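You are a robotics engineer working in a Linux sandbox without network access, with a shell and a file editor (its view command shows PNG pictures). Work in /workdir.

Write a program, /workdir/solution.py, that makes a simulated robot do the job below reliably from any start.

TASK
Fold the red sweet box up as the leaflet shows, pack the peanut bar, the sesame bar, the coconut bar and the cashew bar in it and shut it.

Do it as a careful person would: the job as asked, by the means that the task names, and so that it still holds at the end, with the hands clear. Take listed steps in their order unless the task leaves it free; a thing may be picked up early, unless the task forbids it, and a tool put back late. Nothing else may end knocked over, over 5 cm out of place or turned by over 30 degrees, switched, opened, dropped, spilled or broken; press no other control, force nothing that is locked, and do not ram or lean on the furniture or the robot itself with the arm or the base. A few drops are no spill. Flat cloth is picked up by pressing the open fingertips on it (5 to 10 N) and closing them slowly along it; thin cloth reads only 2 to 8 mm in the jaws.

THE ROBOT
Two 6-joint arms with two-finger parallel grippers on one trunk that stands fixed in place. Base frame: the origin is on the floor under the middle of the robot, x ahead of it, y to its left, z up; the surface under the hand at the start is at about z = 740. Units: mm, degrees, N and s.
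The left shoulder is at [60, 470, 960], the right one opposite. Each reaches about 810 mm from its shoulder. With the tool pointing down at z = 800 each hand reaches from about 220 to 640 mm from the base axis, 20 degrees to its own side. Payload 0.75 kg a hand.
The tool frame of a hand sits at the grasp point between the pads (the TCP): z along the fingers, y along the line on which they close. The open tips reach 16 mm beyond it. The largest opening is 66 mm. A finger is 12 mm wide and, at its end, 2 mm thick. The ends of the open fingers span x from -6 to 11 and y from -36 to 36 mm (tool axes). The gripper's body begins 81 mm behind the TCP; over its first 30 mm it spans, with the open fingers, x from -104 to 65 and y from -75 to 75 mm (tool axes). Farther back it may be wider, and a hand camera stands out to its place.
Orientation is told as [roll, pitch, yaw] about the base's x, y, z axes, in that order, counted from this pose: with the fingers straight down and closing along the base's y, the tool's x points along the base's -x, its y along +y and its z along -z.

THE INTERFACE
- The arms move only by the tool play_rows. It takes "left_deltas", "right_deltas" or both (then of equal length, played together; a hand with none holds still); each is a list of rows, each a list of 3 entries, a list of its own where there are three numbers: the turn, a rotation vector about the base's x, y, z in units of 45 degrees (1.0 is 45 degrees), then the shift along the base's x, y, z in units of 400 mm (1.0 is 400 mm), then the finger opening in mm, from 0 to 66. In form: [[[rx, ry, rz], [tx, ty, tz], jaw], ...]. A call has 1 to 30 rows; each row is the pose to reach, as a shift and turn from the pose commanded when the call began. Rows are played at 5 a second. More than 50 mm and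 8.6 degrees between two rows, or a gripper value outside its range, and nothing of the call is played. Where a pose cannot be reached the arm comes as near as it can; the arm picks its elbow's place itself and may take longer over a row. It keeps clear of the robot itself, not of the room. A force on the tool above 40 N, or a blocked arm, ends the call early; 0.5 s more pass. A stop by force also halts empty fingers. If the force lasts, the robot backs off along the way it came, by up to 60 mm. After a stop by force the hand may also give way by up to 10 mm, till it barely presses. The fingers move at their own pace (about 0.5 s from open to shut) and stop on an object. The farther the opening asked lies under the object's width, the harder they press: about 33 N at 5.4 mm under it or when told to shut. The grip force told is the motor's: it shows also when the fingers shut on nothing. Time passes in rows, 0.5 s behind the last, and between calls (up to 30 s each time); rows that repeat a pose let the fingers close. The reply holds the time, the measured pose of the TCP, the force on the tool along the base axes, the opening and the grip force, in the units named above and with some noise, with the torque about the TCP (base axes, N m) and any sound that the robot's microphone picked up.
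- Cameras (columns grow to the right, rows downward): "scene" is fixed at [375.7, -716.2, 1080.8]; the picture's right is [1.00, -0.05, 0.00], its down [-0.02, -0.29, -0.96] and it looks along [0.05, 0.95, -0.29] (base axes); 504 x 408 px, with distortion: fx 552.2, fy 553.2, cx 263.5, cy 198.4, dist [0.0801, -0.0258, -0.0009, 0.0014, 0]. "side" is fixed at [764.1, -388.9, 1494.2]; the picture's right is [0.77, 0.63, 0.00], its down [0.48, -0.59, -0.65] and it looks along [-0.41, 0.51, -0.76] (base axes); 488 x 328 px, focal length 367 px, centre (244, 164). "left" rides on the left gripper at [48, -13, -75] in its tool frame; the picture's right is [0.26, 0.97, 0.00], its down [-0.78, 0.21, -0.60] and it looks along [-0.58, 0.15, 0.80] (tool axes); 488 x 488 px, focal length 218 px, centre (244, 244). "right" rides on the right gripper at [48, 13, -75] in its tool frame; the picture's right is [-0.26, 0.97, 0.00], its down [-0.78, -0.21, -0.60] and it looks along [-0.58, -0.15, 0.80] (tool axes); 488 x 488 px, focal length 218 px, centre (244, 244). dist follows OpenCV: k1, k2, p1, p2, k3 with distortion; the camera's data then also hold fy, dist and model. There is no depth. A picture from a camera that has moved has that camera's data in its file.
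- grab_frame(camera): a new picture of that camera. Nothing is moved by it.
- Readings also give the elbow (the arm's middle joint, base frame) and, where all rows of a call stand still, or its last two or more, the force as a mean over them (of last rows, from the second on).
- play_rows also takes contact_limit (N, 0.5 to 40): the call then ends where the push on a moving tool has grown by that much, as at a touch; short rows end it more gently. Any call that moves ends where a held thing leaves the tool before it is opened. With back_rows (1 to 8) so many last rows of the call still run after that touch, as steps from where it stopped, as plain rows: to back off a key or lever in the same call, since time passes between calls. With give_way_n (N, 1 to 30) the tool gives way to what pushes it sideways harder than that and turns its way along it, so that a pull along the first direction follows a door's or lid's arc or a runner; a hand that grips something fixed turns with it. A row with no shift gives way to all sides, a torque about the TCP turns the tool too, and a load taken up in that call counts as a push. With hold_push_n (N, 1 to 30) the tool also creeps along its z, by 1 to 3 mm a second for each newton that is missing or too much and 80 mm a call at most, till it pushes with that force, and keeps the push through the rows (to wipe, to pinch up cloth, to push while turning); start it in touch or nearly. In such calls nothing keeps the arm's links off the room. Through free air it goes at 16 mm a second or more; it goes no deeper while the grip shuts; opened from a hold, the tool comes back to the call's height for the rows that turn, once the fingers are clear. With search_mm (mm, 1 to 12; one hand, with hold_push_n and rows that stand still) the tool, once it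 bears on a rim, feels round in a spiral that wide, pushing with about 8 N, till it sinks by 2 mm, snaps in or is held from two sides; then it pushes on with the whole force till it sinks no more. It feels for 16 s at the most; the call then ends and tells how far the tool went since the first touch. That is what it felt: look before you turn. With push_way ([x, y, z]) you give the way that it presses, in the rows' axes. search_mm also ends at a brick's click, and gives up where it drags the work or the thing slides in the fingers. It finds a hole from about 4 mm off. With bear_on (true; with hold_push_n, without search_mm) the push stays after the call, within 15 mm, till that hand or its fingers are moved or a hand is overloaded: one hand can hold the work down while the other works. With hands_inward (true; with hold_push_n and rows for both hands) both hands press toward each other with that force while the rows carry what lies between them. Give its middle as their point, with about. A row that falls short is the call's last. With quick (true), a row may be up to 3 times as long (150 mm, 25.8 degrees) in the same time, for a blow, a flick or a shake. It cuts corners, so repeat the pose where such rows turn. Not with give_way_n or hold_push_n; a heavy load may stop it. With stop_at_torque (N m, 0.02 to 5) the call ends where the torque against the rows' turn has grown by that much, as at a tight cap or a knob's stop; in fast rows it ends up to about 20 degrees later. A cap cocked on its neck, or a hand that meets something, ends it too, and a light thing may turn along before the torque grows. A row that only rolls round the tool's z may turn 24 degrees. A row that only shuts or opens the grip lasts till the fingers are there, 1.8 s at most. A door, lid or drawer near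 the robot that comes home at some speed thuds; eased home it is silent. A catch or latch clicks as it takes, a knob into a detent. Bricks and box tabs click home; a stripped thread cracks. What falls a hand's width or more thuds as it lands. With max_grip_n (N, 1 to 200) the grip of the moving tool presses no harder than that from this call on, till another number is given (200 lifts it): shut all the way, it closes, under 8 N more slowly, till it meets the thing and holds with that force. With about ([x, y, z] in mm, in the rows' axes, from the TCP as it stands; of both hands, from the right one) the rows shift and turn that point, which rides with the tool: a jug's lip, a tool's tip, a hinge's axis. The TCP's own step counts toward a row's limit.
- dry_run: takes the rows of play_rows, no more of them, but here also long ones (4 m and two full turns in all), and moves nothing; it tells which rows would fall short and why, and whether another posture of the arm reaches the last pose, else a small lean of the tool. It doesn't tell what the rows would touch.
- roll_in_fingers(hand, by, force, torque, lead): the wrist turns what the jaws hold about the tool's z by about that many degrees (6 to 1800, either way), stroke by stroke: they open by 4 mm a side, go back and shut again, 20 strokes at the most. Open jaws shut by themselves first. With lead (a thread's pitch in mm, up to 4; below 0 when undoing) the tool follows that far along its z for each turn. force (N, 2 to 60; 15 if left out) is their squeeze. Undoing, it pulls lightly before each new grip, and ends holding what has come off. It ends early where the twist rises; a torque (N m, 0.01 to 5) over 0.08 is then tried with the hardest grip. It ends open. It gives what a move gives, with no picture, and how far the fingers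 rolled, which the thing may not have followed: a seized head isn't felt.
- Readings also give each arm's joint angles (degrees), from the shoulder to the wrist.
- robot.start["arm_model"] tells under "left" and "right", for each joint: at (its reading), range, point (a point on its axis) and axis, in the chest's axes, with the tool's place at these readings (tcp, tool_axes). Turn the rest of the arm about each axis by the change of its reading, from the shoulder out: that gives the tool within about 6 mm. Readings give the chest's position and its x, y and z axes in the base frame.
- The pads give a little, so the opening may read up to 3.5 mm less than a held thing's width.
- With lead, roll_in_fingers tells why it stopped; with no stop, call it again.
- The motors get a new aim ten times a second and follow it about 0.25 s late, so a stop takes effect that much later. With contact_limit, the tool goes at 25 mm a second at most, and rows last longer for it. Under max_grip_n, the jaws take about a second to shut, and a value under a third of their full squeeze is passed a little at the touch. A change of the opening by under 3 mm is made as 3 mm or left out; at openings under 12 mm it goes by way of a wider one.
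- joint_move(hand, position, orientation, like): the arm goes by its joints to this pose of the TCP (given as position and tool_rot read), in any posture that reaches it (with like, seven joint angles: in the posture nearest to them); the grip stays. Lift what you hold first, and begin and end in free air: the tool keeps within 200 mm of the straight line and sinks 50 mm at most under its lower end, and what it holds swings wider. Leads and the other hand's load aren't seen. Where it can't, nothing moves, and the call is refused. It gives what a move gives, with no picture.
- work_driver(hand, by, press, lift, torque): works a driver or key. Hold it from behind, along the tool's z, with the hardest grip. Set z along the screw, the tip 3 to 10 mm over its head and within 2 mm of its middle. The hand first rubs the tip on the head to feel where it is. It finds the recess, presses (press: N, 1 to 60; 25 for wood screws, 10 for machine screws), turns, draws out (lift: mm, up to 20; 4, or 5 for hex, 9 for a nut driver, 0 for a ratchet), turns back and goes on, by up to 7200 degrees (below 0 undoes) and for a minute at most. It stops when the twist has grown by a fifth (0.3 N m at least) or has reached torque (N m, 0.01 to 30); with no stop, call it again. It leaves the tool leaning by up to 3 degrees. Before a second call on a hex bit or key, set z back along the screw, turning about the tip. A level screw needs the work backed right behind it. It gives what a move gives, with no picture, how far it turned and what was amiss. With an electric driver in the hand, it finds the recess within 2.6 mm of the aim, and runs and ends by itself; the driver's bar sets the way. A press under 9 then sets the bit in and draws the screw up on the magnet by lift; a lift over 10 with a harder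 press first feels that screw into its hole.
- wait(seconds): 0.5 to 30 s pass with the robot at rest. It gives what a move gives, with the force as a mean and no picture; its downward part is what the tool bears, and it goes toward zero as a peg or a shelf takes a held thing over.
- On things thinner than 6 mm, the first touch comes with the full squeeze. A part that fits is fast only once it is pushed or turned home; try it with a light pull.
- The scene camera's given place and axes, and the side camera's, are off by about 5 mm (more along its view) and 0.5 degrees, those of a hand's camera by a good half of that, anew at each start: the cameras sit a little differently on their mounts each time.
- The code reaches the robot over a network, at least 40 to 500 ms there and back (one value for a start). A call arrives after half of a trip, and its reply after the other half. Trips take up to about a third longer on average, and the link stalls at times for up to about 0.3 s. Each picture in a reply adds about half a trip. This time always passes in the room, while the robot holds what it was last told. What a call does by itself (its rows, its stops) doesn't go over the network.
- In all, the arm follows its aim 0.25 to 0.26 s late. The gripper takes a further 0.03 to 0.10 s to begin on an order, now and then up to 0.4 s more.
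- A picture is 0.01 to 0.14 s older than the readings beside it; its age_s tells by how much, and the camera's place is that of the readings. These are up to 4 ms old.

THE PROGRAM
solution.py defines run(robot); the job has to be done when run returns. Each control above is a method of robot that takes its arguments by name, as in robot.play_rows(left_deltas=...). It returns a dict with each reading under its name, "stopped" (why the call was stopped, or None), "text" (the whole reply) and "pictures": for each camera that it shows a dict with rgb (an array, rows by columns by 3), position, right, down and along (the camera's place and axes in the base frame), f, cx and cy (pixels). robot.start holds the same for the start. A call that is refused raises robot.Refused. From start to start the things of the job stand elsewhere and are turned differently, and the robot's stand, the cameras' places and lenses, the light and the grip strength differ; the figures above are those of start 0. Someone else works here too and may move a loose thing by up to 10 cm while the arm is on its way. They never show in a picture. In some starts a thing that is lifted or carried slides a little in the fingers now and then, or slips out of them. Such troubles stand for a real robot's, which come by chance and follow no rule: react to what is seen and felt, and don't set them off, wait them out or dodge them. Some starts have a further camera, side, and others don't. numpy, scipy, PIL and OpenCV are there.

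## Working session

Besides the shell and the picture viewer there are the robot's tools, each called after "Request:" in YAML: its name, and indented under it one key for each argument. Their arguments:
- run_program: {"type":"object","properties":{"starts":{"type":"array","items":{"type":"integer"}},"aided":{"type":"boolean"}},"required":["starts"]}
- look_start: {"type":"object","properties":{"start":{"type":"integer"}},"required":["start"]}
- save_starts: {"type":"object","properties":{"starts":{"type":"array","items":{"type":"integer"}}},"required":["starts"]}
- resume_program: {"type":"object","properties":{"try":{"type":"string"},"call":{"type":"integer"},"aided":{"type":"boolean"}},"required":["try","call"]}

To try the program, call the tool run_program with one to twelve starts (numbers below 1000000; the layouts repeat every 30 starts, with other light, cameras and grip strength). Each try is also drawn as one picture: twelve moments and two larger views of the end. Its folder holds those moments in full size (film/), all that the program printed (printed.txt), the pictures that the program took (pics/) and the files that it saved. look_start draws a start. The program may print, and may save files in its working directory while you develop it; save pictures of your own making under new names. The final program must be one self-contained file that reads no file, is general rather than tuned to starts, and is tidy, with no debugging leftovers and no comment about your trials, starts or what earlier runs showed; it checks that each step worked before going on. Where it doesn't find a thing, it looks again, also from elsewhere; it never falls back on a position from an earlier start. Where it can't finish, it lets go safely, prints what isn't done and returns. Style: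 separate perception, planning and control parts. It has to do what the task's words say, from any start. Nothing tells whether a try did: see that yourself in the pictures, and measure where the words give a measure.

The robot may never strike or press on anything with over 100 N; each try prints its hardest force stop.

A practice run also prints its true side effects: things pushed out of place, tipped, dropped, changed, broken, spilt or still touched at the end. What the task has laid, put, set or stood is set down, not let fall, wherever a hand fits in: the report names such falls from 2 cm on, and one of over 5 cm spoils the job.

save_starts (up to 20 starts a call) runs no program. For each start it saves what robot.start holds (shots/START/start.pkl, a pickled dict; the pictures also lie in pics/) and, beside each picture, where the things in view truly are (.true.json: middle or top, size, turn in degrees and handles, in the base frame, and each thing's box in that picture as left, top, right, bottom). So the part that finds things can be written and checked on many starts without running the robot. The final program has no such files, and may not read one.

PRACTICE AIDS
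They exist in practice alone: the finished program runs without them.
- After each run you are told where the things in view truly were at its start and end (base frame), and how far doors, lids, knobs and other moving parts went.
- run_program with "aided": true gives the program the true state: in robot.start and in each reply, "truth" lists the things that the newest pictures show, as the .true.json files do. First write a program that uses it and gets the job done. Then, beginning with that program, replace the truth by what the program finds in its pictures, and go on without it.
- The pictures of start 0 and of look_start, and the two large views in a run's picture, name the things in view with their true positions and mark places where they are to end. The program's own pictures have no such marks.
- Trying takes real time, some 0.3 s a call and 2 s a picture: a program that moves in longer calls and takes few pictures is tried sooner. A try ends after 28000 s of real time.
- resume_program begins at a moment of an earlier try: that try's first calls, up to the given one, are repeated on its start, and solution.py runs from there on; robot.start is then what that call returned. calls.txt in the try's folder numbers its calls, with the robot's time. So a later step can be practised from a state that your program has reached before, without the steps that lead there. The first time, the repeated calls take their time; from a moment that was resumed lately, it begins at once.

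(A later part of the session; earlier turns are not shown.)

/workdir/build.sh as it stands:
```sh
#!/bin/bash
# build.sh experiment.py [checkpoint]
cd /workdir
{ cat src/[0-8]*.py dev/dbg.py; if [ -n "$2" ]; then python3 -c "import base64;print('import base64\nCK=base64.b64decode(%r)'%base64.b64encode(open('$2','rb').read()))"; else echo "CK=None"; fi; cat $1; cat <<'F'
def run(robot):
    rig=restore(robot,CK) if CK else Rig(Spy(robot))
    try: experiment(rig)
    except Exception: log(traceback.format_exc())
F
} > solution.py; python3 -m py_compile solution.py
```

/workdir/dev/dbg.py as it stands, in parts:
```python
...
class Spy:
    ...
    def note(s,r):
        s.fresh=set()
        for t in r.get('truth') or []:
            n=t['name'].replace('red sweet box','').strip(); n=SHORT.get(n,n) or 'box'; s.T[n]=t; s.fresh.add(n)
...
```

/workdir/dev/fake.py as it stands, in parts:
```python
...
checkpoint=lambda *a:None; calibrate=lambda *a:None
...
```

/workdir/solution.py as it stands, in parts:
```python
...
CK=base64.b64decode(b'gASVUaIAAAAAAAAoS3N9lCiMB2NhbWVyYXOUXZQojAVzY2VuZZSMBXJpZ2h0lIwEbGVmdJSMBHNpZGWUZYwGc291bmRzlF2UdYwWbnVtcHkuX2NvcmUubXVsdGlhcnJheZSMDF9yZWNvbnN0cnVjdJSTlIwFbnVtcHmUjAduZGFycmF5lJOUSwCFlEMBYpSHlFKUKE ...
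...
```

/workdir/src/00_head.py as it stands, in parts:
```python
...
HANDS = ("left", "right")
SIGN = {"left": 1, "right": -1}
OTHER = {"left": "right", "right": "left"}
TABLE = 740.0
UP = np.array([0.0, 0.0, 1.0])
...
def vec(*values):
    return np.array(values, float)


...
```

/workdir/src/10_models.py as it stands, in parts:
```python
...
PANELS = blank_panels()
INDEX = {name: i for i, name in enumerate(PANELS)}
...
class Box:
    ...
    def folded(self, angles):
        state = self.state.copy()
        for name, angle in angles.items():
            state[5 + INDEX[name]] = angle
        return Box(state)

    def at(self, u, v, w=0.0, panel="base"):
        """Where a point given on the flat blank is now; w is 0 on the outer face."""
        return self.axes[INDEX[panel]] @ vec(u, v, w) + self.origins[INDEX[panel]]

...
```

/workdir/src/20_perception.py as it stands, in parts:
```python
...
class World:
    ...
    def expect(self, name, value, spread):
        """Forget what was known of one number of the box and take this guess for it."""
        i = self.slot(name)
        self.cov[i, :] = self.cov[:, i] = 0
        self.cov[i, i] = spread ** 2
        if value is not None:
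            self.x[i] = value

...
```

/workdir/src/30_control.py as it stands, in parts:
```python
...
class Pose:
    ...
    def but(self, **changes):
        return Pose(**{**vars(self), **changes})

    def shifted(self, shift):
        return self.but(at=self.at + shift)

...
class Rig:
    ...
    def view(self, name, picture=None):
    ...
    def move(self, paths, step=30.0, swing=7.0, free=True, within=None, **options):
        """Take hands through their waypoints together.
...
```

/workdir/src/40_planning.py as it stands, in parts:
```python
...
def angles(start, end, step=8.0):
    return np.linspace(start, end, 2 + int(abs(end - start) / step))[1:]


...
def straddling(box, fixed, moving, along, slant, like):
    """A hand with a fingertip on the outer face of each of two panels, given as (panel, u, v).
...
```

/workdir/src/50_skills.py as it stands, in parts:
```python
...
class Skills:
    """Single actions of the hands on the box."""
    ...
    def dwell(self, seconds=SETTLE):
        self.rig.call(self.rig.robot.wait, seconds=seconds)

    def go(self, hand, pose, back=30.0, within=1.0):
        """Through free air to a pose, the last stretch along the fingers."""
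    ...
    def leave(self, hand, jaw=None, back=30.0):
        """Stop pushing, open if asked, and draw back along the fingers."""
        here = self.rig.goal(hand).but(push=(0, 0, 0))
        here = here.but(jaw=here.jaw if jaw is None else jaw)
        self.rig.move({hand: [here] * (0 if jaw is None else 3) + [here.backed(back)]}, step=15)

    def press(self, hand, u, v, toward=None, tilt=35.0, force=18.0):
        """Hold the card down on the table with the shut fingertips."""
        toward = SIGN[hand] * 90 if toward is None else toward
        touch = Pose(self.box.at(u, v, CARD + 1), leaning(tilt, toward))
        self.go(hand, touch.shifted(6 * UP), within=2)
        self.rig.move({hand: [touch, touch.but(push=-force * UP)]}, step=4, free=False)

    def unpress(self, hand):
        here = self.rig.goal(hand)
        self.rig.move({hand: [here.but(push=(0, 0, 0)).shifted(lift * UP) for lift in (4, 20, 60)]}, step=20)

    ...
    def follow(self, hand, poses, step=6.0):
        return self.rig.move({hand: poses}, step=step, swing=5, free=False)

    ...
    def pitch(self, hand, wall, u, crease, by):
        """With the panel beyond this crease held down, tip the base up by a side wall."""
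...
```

View /workdir/runs/025_start2/film.png

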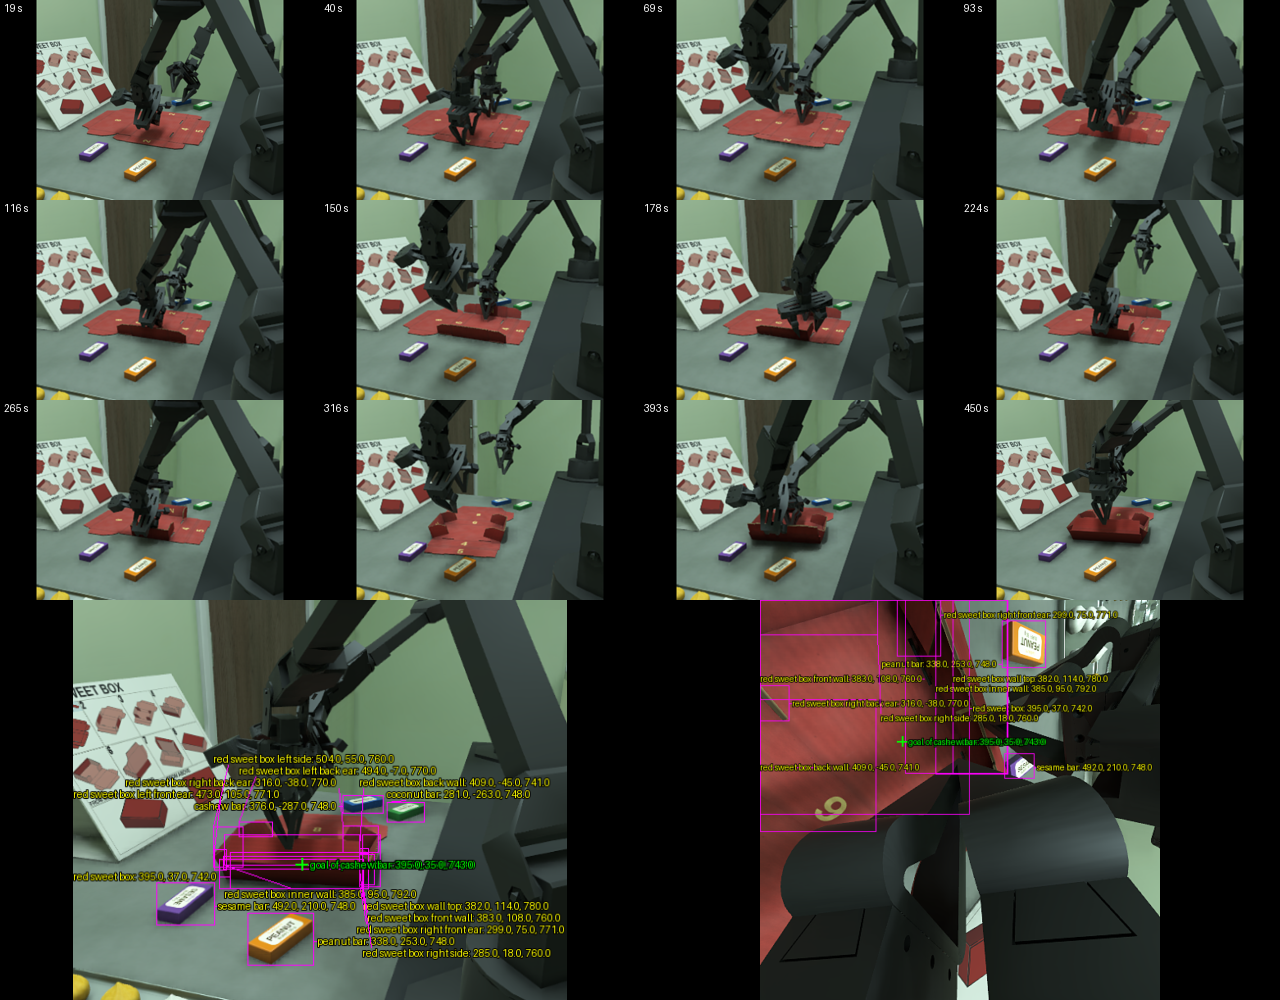

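```bash
cd /workdir; cat > dev/x16.py <<'E'
def roll(S,h):
    rig=S.rig; o=OTHER[h]; toward=S.box.yaw+180
    S.press(o,22,-SIGN[h]*20,toward+180,tilt=40,force=22)
    box=S.box; f0=box['front']
    def state(a): return box.folded({'front':np.interp(a,(0,10,40,110,150,180),(f0,45,65,70,82,90)),'top':a/2,'inner':a/2})
    def grip(a):
        f=('front',-103.7+26,0); m=('inner',-110.4-27,0)
        g=straddling(state(max(a,120)),f,m,box.R[:,1],90,vec(0,1,0)); B=state(a); at=B.at(*m[1:],0,m[0])
        jaw=np.clip((at[2]-TABLE-14)/0.8,0,g.jaw); jaw=0 if jaw<12 and a<90 else jaw
        n=B.axes[INDEX['inner']][:,2]
        return g.but(at=at,jaw=jaw,point=g.point*vec(1,jaw/g.jaw,1),push=n*np.interp(a,(0,40,110,140),(1,4,6,0))+g.R[:,2]*np.interp(a,(110,140,180),(0,5,4)))
    g=grip(0); g=g.but(push=(0,0,0)).shifted(-8*UP)
    S.go(h,g.shifted(-22*box.R[:,0]),back=20); S.follow(h,[g]); a=0
    for b in (5,10,25,40,55,70,85,100,115,130,145,160,170,179.5):
        S.follow(h,[grip(x) for x in angles(a,b,2.5 if b<=10 else 8)]); a=b; S.note(f'{b} f{state(b)["front"]:.0f}')
        if b in (100,145): rig.view('side'); rig.view('scene'); rig.view(o)
    g=grip(179.5); rig.move({h:[g.but(jaw=0)]*4},free=False); S.note('shut'); S.dwell(); S.note('held')
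    S.leave(h,jaw=40,back=50); S.look((h,'side','scene')); S.unpress(o)
def experiment(rig):
    S=Skills(rig); h='left'; o='right'
    if CK is None:
        for n in PANELS:
            if 'side' in n or 'ear' in n: rig.world.expect(n,75 if 'side' in n else 90,1)
    S.look(HANDS+('side',))
    S.press(h,-88,0,S.box.yaw+180); S.pitch(o,o,25,'front',30); S.unpress(h); S.look(HANDS+('side',),{'front':15}); checkpoint(rig,'pitched')
    roll(S,'left'); checkpoint(rig,'rolled')
E
python3 dev/fake.py dev/x16.py 391 40 -80 | grep -v '^  - ';  ./build.sh dev/x16.py runs/025_start2/turned.ck
```

```text
Traceback (most recent call last):
  File "/workdir/dev/fake.py", line 27, in <module>
    exec(open(sys.argv[1]).read()); t=time.time(); experiment(rig); print('calls',rig.robot.n,'rows',F.rows,'cpu %.0f'%(time.time()-t))
                                                   ~~~~~~~~~~^^^^^
  File "<string>", line 26, in experiment
  File "<string>", line 16, in roll
  File "<string>", line 39, in _logged_view
  File "/workdir/src/30_control.py", line 98, in view
    view = View(name, picture or self.robot.grab_frame(camera=name)["pictures"][name])
                                 ~~~~~~~~~~~~~~~~~~~~~^^^^^^^^^^^^^
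  File "<string>", line 14, in f
AttributeError: 'Fake' object has no attribute 'grab_frame'
```

Request:
resume_program:
  try: "runs/025_start2"
  call: 124
  aided: true

```text
start 2: the program ran to its end; ended at 416 s after 56 calls; force stops 2, the hardest at 47 N; side effects: none; picture: runs/026_start2/film.png
truly, at the start (base frame, mm): red sweet box middle [380.0, -21.0, 741.0], turned -91.0 degrees; peanut bar middle [338.0, 253.0, 748.0], turned -105.0 degrees; red sweet box inside top [381.0, -21.0, 743.0], turned -91.0 degrees; sesame bar middle [489.0, 209.0, 748.0], turned 85.0 degrees; coconut bar middle [281.0, -263.0, 748.0], turned 62.0 degrees; cashew bar middle [376.0, -287.0, 748.0], turned 52.0 degrees; red sweet box right side middle [377.0, -144.0, 741.0], turned to 0.0 degrees (shut 90.0, open 0.0); red sweet box right back ear middle [459.0, -145.0, 741.0], turned to 0.0 degrees (shut 90.0, open 0.0); red sweet box right front ear middle [292.0, -141.0, 741.0], turned to -0.0 degrees (shut 90.0, open 0.0); red sweet box back wall middle [463.0, -24.0, 741.0], turned to -0.0 degrees (shut 90.0, open 0.0); red sweet box right lid wing middle [541.0, -138.0, 741.0], turned to 0.0 degrees (shut 90.0, open 0.0); red sweet box front wall middle [296.0, -19.0, 741.0], turned to -0.0 degrees (shut 90.0, open 0.0); red sweet box wall top middle [273.0, -19.0, 741.0], turned to -0.0 degrees (shut 90.0, open 0.0); red sweet box inner wall middle [249.0, -18.0, 741.0], turned to 0.0 degrees (shut 90.0, open 0.0); red sweet box lid middle [541.0, -26.0, 741.0], turned to -0.0 degrees (shut 90.0, open 0.0); red sweet box left front ear middle [298.0, 103.0, 741.0], turned to -0.0 degrees (shut 90.0, open 0.0)
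truly, at the end (base frame, mm): red sweet box middle [419.0, -69.0, 742.0], turned -174.0 degrees; peanut bar middle [338.0, 253.0, 748.0], turned -105.0 degrees; sesame bar middle [494.0, 210.0, 748.0], turned 91.0 degrees; coconut bar middle [273.0, -266.0, 748.0], turned 67.0 degrees; cashew bar middle [384.0, -348.0, 748.0], turned 4.0 degrees; red sweet box front wall middle [410.0, 13.0, 747.0], turned to 16.5 degrees (shut 90.0, open 0.0); red sweet box wall top middle [408.0, 36.0, 754.0], turned to 0.7 degrees (shut 90.0, open 0.0); red sweet box inner wall middle [406.0, 58.0, 761.0], turned to 0.9 degrees (shut 90.0, open 0.0); red sweet box right front ear middle [332.0, -18.0, 767.0], turned to 88.5 degrees (shut 90.0, open 0.0); red sweet box left front ear middle [495.0, -1.0, 769.0], turned to 89.5 degrees (shut 90.0, open 0.0); red sweet box right side middle [313.0, -80.0, 762.0], turned to 77.1 degrees (shut 90.0, open 0.0); red sweet box left side middle [526.0, -58.0, 762.0], turned to 72.7 degrees (shut 90.0, open 0.0); red sweet box right back ear middle [342.0, -138.0, 767.0], turned to 86.9 degrees (shut 90.0, open 0.0); red sweet box back wall middle [427.0, -152.0, 742.0], turned to -0.4 degrees (shut 90.0, open 0.0); red sweet box left back ear middle [510.0, -120.0, 769.0], turned to 88.7 degrees (shut 90.0, open 0.0); red sweet box lid middle [435.0, -230.0, 742.0], turned to -0.3 degrees (shut 90.0, open 0.0)
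truly, parts that move: red sweet box right side turns from 90 (shut) to 0 (open) degrees: 0 at the start, 0 to 79.3 on the way, 77.1 at the end; red sweet box right back ear turns from 90 (shut) to 0 (open) degrees: 0 at the start, 0 to 87.4 on the way, 86.9 at the end; red sweet box right front ear turns from 90 (shut) to 0 (open) degrees: -0 at the start, -0 to 89.3 on the way, 88.5 at the end; red sweet box back wall turns from 90 (shut) to 0 (open) degrees: -0 at the start, -1.3 to 0.9 on the way, -0.4 at the end; red sweet box right lid wing turns from 90 (shut) to 0 (open) degrees: 0 at the start, 0 to 0 on the way, 0 at the end; red sweet box front wall turns from 90 (shut) to 0 (open) degrees: -0 at the start, -0 to 50.5 on the way, 16.5 at the end; red sweet box wall top turns from 90 (shut) to 0 (open) degrees: -0 at the start, -0.8 to 8.7 on the way, 0.7 at the end; red sweet box inner wall turns from 90 (shut) to 0 (open) degrees: 0 at the start, -0.4 to 7.3 on the way, 0.9 at the end
```

```bash
cd /workdir; d=$(ls -d runs/*|tail -1); cat $d/out.txt | sed 's/ [lr]be:[0-9.]*//g' | cut -c1-250
```

```text
127 look ('left', 'right', 'side') 686 [391.5  38.  -80.6] front:1.1 lfe:90.2 rfe:89.3 box[396  37 742] y-81
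137 tipped  r[   3.7 -104.    60.6] e[ 0.5  1.9 -2.1] f[18 -8  2] g2 front:28.8 ls:72.7 lfe:89.8 rs:79.1 rfe:88.9 box[395  44 772] y-81 TILT29
144 look ('left', 'right', 'side') 408 [393.2  39.6 -81. ] front:5.9 ls:72.7 lfe:89.8 rs:77.1 rfe:88.9 box[396  38 742] y-81
CHECKPOINT pitched 144
   ? call 149  left {'table': -11}
   ? call 150  left {'table': -11}
   ? call 151  left {'table': -11}
   ? call 152  left {'table': -11}
   ? call 153  left {'table': -11}
  !call 153 stopped stopped in row 3 (left hand): the force on the tool passed its limit at 47 N (the readings are from after the stop); the commanded pose is now the measured one ['stopped in row 3 (left hand): the force on the tool passed its limit
   ? call 154  left {'table': -7}
154 5 f25  l[-133.6    3.    33.9] e[-3.9  3.  -0.8] f[  2   5 -10] g25 front:18.9 top:3.6 inner:2.9 ls:72.7 lfe:89.8 rs:77.1 rfe:88.8 box[400  29 742] y-82 TILT1
155 10 f45  l[-117.7    1.6   56.3] e[-5.1  1.6 -0.7] f[-4  0 -8] g35 front:31.4 top:8.7 inner:7.3 back:0.9 ls:72.7 lfe:89.8 rs:77.1 rfe:88.8 box[400  28 742] y-82 TILT1
156 25 f55  l[-97.7  -0.2  68.6] e[-2.8 -0.2  0.9] f[-3  0 -5] g35 front:45.8 top:8.4 inner:7.2 back:0.9 ls:72.7 lfe:89.7 rs:77.1 rfe:88.8 box[401  24 743] y-82 TILT1
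157 40 f65  l[-77.8  -3.6  67.9] e[-2.8 -3.6 -4. ] f[-7 -6  3] g35 front:50.5 top:7.1 inner:6.1 back:0.7 ls:72.7 lfe:89.6 rs:77.1 rfe:88.7 box[404   9 742] y-81 TILT1
158 55 f66  l[-68.3  -5.3  64.2] e[-2.1 -5.3 -5.4] f[-7 -5  4] g35 front:47.3 top:6.5 inner:5.6 back:0.6 ls:72.7 lfe:89.6 rs:77.1 rfe:88.6 box[406  -4 742] y-81 TILT1
159 70 f67  l[-61.5  -5.4  59. ] e[-3.2 -5.4 -6.4] f[-8 -4  5] g35 front:42.3 top:5.6 inner:5.0 ls:72.7 lfe:89.5 rs:77.1 rfe:88.6 box[409 -18 742] y-80 TILT1
160 85 f68  l[-55.6  -7.1  49.2] e[ -3.5  -7.1 -10.3] f[-7 -3  4] g35 front:34.9 top:4.0 inner:3.7 ls:72.7 lfe:89.5 rs:77.1 rfe:88.6 box[410 -33 742] y-80
161 100 f69  l[-53.2  -5.7  41.6] e[ -5.6  -5.7 -10.7] f[-7 -5  4] g35 front:29.7 top:2.9 inner:2.7 ls:72.7 lfe:89.5 rs:77.1 rfe:88.6 box[412 -41 742] y-80
165 115 f72  l[-52.1  -4.3  31. ] e[ -7.7  -4.3 -13.1] f[-8 -4  6] g35 front:23.7 top:1.8 inner:1.7 ls:72.7 lfe:89.5 rs:77.1 rfe:88.6 box[414 -47 742] y-81
166 130 f76  l[-49.6   2.4  26.9] e[-7.2  2.4 -8.2] f[-5  0 -6] g25 front:21.8 top:1.4 inner:1.4 ls:72.7 lfe:89.5 rs:77.1 rfe:88.6 box[416 -51 742] y-82
167 145 f80  l[-51.4   3.   19.2] e[-8.   3.  -7.7] f[-12  -6   4] g15 front:16.9 top:1.4 inner:1.4 ls:72.7 lfe:89.5 rs:77.1 rfe:88.6 box[417 -54 742] y-83
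   ? call 171  left {'hand': -3}
171 160 f85  l[-55.2   3.1  12.6] e[-8.1  3.1 -7.8] f[-14  -6   5] g9 front:13.8 ls:72.7 lfe:89.5 rs:77.1 rfe:88.6 box[417 -55 742] y-83
   ? call 172  left {'hand': -16}
172 170 f87  l[-56.    2.1   9.3] e[-5.5  2.1 -8.1] f[-13  -5   3] g4 front:11.4 ls:72.7 lfe:89.5 rs:77.1 rfe:88.6 box[417 -57 742] y-83
   ? call 173  left {'hand': -22}
173 179.5 f90  l[-58.6   1.9   7.6] e[-4.4  1.9 -8.1] f[-11  -6   3] g2 front:10.7 top:-0.8 back:-0.6 ls:72.7 lfe:89.5 rs:77.1 rfe:88.6 box[417 -59 743] y-83 TILT1
   ? call 174  left {'hand': -22}
174 shut  l[-56.4  -0.1   8. ] e[-2.2 -0.1 -7.7] f[-7 -4  3] g0 front:10.8 top:-0.8 back:-0.6 ls:72.7 lfe:89.5 rs:77.1 rfe:88.6 box[417 -59 742] y-83
175 held  l[-55.9   0.3   7.6] e[-1.7  0.3 -8. ] f[-5 -3  2] g0 front:11.3 top:-0.8 back:-0.6 ls:72.7 lfe:89.5 rs:77.1 rfe:88.6 box[417 -58 742] y-83
   ? call 176  left {'hand': -22}
179 look ('left', 'side', 'scene') 46 [399.1  39.4 -81.6] front:9.5 top:0.7 inner:0.9 back:-1.3 ls:72.7 lfe:89.5 rs:77.1 rfe:88.5 box[420 -72 743] y-85 TILT2
   ? call 180  right {'hand': -22}
  !call 180 stopped stopped in row 12 (right hand): the force on the tool passed its limit at 40 N (the readings are from after the stop) (hand on the other arm); the commanded pose is now the measured one ['stopped in row 12 (right hand): the force 
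CHECKPOINT rolled 180
```

```bash
cd /workdir && ls && wc -l src/*.py dev/*.py && cat build.sh && cat src/00_head.py src/10_models.py
```

```text
__pycache__
build.sh
dev
mont.py
pics
runs
shots
solution.py
src
start0
tmp
    72 src/00_head.py
   206 src/10_models.py
   278 src/20_perception.py
   209 src/30_control.py
    98 src/40_planning.py
   137 src/50_skills.py
    19 dev/an1.py
    23 dev/an10.py
    10 dev/an11.py
    10 dev/an12.py
    10 dev/an13.py
    29 dev/an2.py
    16 dev/an3.py
    34 dev/an4.py
    17 dev/an5.py
    15 dev/an6.py
    10 dev/an7.py
     8 dev/an8.py
    10 dev/an9.py
    64 dev/base.py
    90 dev/dbg.py
    11 dev/e1.py
    20 dev/e2.py
    21 dev/e3.py
    27 dev/fake.py
    23 dev/kin.py
   119 dev/model.py
    87 dev/old_skills.py
    40 dev/ortho.py
    22 dev/plot.py
    12 dev/see.py
    40 dev/util.py
    22 dev/x1.py
     8 dev/x10.py
    17 dev/x11.py
    17 dev/x12.py
    16 dev/x13.py
    23 dev/x14.py
    24 dev/x15.py
    26 dev/x16.py
    24 dev/x2.py
    23 dev/x3.py
    22 dev/x4.py
    28 dev/x5.py
    19 dev/x6.py
    13 dev/x7.py
    23 dev/x8.py
    25 dev/x9.py
  2117 total
#!/bin/bash
# build.sh experiment.py [checkpoint]
cd /workdir
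{ cat src/[0-8]*.py dev/dbg.py; if [ -n "$2" ]; then python3 -c "import base64;print('import base64\nCK=base64.b64decode(%r)'%base64.b64encode(open('$2','rb').read()))"; else echo "CK=None"; fi; cat $1; cat <<'F'
def run(robot):
    rig=restore(robot,CK) if CK else Rig(Spy(robot))
    try: experiment(rig)
    except Exception: log(traceback.format_exc())
F
} > solution.py; python3 -m py_compile solution.py
"""Fold the red sweet box as the leaflet shows, pack the four bars in it and shut it.

Parts: models (box, hand, arm), perception, control, planning, the job.
Units: mm, degrees, N.  Box axes: u towards the lid, v to the left, w up.
"""
import cv2
import numpy as np
from scipy.ndimage import map_coordinates
from scipy.spatial import cKDTree
from scipy.spatial.transform import Rotation

HANDS = ("left", "right")
SIGN = {"left": 1, "right": -1}
OTHER = {"left": "right", "right": "left"}
TABLE = 740.0
UP = np.array([0.0, 0.0, 1.0])
DOWNWARD = np.diag([-1.0, 1.0, -1.0])
DEG = np.pi / 180


class Trouble(Exception):
    """A step did not work and cannot be mended."""


def vec(*values):
    return np.array(values, float)


def unit(v):
    return np.asarray(v, float) / np.linalg.norm(v)


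def turn(rotvec):
    """Rotation matrix of a rotation vector given in degrees."""
    return cv2.Rodrigues(np.asarray(rotvec, float) * DEG)[0]


def turn_of(R):
    """Rotation vector, in degrees, of a rotation matrix."""
    return Rotation.from_matrix(R).as_rotvec(degrees=True)


def attitude(roll, pitch, yaw):
    return turn((0, 0, yaw)) @ turn((0, pitch, 0)) @ turn((roll, 0, 0)) @ DOWNWARD


def leaning(tilt, toward, yaw=0.0):
    """Axes of a hand that points down at this yaw and then leans its wrist towards a compass angle."""
    return turn(tilt * vec(-sind(toward), cosd(toward), 0)) @ attitude(0, 0, yaw)


def squared_up(M):
    u, _, v = np.linalg.svd(np.asarray(M, float))
    return u @ v


def skew(v):
    return np.array([[0, -v[2], v[1]], [v[2], 0, -v[0]], [-v[1], v[0], 0]])


def wrap(angle, period=360.0):
    return (angle + period / 2) % period - period / 2


def cosd(a):
    return np.cos(a * DEG)


def sind(a):
    return np.sin(a * DEG)


# ======================================================================== models

CARD = 3.0


def blank_panels():
    """name -> (parent, point on the crease, crease axis, outline), all as the blank lies flat."""
    def strip(u0, u1, v0, v1=None):
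        return [(u0, -v0), (u1, -(v1 or v0)), (u1, v1 or v0), (u0, v0)]

    panels = {
        "base": (None, (0, 0), (1, 0), strip(-62.6, 62.6, 101.5)),
        "front": ("base", (-62.6, 0), (0, 1), strip(-103.7, -62.6, 101.5)),
        "top": ("front", (-103.7, 0), (0, 1), strip(-110.4, -103.7, 98.8)),
        "inner": ("top", (-110.4, 0), (0, 1), strip(-148.5, -110.4, 96, 98.8)),
        "back": ("base", (62.6, 0), (0, -1), strip(62.6, 103.4, 101.5)),
        "lid": ("back", (103.4, 0), (0, -1), strip(103.4, 218.9, 97.1)),
        "flap": ("lid", (218.9, 0), (0, -1), strip(218.9, 251.2, 93, 81)),
    }
    for hand, s in SIGN.items():
        def mirrored(*points):
            return [(u, s * v) for u, v in points][::s]

        panels[hand + " side"] = ("base", (0, s * 101.5), (s, 0), mirrored(
            (-59.2, 101.5), (59.2, 101.5), (59.2, 142.7), (-59.2, 142.7)))
        panels[hand + " front ear"] = (hand + " side", (-59.2, 0), (0, 1), mirrored(
            (-112.4, 104), (-59.2, 104), (-59.2, 141.2), (-92, 141.2), (-112.4, 131)))
        panels[hand + " back ear"] = (hand + " side", (59.2, 0), (0, -1), mirrored(
            (59.2, 104), (107.6, 104), (107.6, 131), (88, 141.2), (59.2, 141.2)))
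        panels[hand + " wing"] = ("lid", (0, s * 97.1), (s, 0), mirrored(
            (109.5, 97.1), (211, 97.1), (199, 130.2), (147, 130.2), (132, 123.5), (119, 112.5)))
    return panels


PANELS = blank_panels()
INDEX = {name: i for i, name in enumerate(PANELS)}
OUTLINES = [np.array(panel[3], float) for panel in PANELS.values()]


def carried_by():
    """[i, j] tells whether folding crease j moves panel i."""
    table = np.zeros((len(PANELS), len(PANELS)), bool)
    for name, i in INDEX.items():
        while name != "base":
            table[i, INDEX[name]] = True
            name = PANELS[name][0]
    return table


def rim_samples(step=4.0):
    """Rows of (panel, u, v, du, dv) along all outlines."""
    rows = []
    for i, outline in enumerate(OUTLINES):
        for a, b in zip(outline, np.roll(outline, -1, 0)):
            n = max(1, int(np.linalg.norm(b - a) / step))
            rows += [(i, *(a + (b - a) * (k + 0.5) / n), *unit(b - a)) for k in range(n)]
    return np.array(rows)


def half_spaces(outline):
    edge = np.roll(outline, -1, 0) - outline
    sides = np.c_[edge[:, 1], -edge[:, 0], np.zeros(len(edge))] / np.linalg.norm(edge, axis=1)[:, None]
    return np.vstack([sides, UP, -UP]), np.r_[(sides[:, :2] * outline).sum(1), CARD, 0]


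CARRIED_BY = carried_by()
RIM = rim_samples()
SOLIDS = [half_spaces(outline) for outline in OUTLINES]


class Box:
    """The box in one state: x, y, z, two tilts and yaw of its base, then the crease angles."""

    def __init__(self, state):
        self.state = np.array(state, float)
        self.p = self.state[:3]
        self.yaw = self.state[5]
        self.R = turn((*self.state[3:5], 0)) @ turn((0, 0, self.yaw))
        axes, origins, pivots, hinges = [], [], [], []
        for i, (parent, crease, axis, _) in enumerate(PANELS.values()):
            R, t = (axes[INDEX[parent]], origins[INDEX[parent]]) if parent else (self.R, self.p)
            crease, axis = vec(*crease, CARD / 2), vec(*axis, 0)
            fold = turn(axis * (self.state[5 + i] if parent else 0))
            pivots.append(R @ crease + t)
            hinges.append(R @ axis)
            axes.append(R @ fold)
            origins.append(t + R @ (crease - fold @ crease))
        self.axes, self.origins = np.array(axes), np.array(origins)
        self.pivots, self.hinges = np.array(pivots), np.array(hinges)

    def __getitem__(self, name):
        return self.state[5 + INDEX[name]]

    def folded(self, angles):
        state = self.state.copy()
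        for name, angle in angles.items():
            state[5 + INDEX[name]] = angle
        return Box(state)

    def at(self, u, v, w=0.0, panel="base"):
        """Where a point given on the flat blank is now; w is 0 on the outer face."""
        return self.axes[INDEX[panel]] @ vec(u, v, w) + self.origins[INDEX[panel]]

    def local(self, points):
        return (points - self.p) @ self.R

    def distances(self, points):
        """For each panel, roughly how near the nearest of these points comes to it."""
        return vec(*[((points - t) @ R @ normals.T - offsets).max(1).min()
                     for R, t, (normals, offsets) in zip(self.axes, self.origins, SOLIDS)])

    def first_hit(self, eye, rays):
        """For rays eye + t * ray: the panel met first (or -1) and its t."""
        nearest, panel = np.full(len(rays), np.inf), np.full(len(rays), -1)
        for i, (normals, offsets) in enumerate(SOLIDS):
            slope = rays @ self.axes[i] @ normals.T
            slope[np.abs(slope) < 1e-9] = 1e-9
            t = (offsets - normals @ ((eye - self.origins[i]) @ self.axes[i])) / slope
            enter, leave = np.where(slope < 0, t, -np.inf).max(1), np.where(slope > 0, t, np.inf).min(1)
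            hit = (enter < leave) & (enter > 0) & (enter < nearest)
            nearest[hit], panel[hit] = enter[hit], i
        return panel, nearest


TIP_X, TIP_Z = 2.8, 15.6
TIP = vec(TIP_X, 0, TIP_Z)


def shell(*sections, step=9.0):
    """Points on a solid given by its cross-sections (z, x from, x to, y from, y to)."""
    def spaced(a, b, length):
        return np.linspace(a, b, 2 + int(length / step))

    points = []
    for a, b in zip(sections, sections[1:]):
        for z, x0, x1, y0, y1 in spaced(a, b, abs(b[0] - a[0])):
            points += [(x, y, z) for x in spaced(x0, x1, x1 - x0) for y in spaced(y0, y1, y1 - y0)
                       if x in (x0, x1) or y in (y0, y1) or z in (sections[0][0], sections[-1][0])]
    return np.array(points)


FINGER = shell((TIP_Z, -2.3, 7.9, 0, 2.4), (-25, -21, 19, 3.3, 19), (-48, -31, 28, 5, 25), (-81, -24, 20, 6, 27), step=5)
GRIPPER = np.vstack([shell((z0, *section), (z1, *section), step=12) for z0, z1, *section in (
    (-77, -105, -33, 22, -75, 75), (-72, -97, 22, 65, -28, 28), (-98, -140, -105, -38, -25, 25),
    (-105, -225, -40, 28, -36, 36))])
STAND_FRONT, STAND_TOP = 178.0, 833.0


def hand_points(jaw):
    """Points all over a hand with this opening, in its tool frame."""
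    finger = FINGER + vec(0, jaw / 2, 0)
    return np.vstack([finger, finger * vec(1, -1, 1), GRIPPER])


def camera_mount(hand):
    """Nominal place and axes (right, down, along as columns) of a hand's camera in its tool frame."""
    s = SIGN[hand]
    axes = [[s * 0.2555, 0.9668, 0], [-0.7755, s * 0.205, -0.597], [-0.5773, s * 0.1523, 0.8022]]
    return vec(48.2, -s * 13.1, -74.4), squared_up(np.transpose(axes))


class Chain:
    """Kinematics of one arm by its readings, from the robot's own description."""

    def __init__(self, model, chest, chest_axes):
        used = [0, 1, 3, 4, 5, 6]
        R = squared_up(np.transpose(chest_axes))
        self.at = np.array(model["at"])[used]
        self.limits = np.array(model["range"])[used].T
        self.points = np.array(model["point"])[used] @ R.T + chest
        self.axes = np.array([unit(R @ model["axis"][j]) for j in used])
        self.tcp = R @ model["tcp"] + chest
        self.tool = R @ squared_up(np.transpose(model["tool_axes"]))

    def frames(self, q):
        R, t, points, axes = np.eye(3), np.zeros(3), [], []
        for angle, point, axis in zip(q - self.at, self.points, self.axes):
            points.append(R @ point + t)
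            axes.append(R @ axis)
            step = turn(axis * angle)
            t = t + R @ (point - step @ point)
            R = R @ step
        return R @ self.tcp + t, R @ self.tool, np.array(points), np.array(axes)

    def pose(self, q):
        return self.frames(q)[:2]

    def jacobian(self, q, point=None):
        """mm and degrees of a point riding on the tool, for each degree of each joint."""
        p, _, points, axes = self.frames(q)
        return np.vstack([np.cross(axes, (p if point is None else point) - points).T * DEG, axes.T])

    def solve(self, p, R, q):
        """Joint angles near q for this pose, and by how much they miss it."""
        weight = vec(1, 1, 1, 3, 3, 3)
        for _ in range(40):
            p1, R1, points, axes = self.frames(q)
            miss = np.r_[p - p1, cv2.Rodrigues(R @ R1.T)[0].ravel() / DEG] * weight
            if np.abs(miss).max() < 0.02:
                break
            J = np.vstack([np.cross(axes, p1 - points).T * DEG, axes.T]) * weight[:, None]
            step = np.linalg.solve(J.T @ J + 0.003 * np.eye(6), J.T @ miss)
            q = np.clip(q + step * min(1, 18 / np.abs(step).max()), *self.limits)
        return q, np.linalg.norm(miss)
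```

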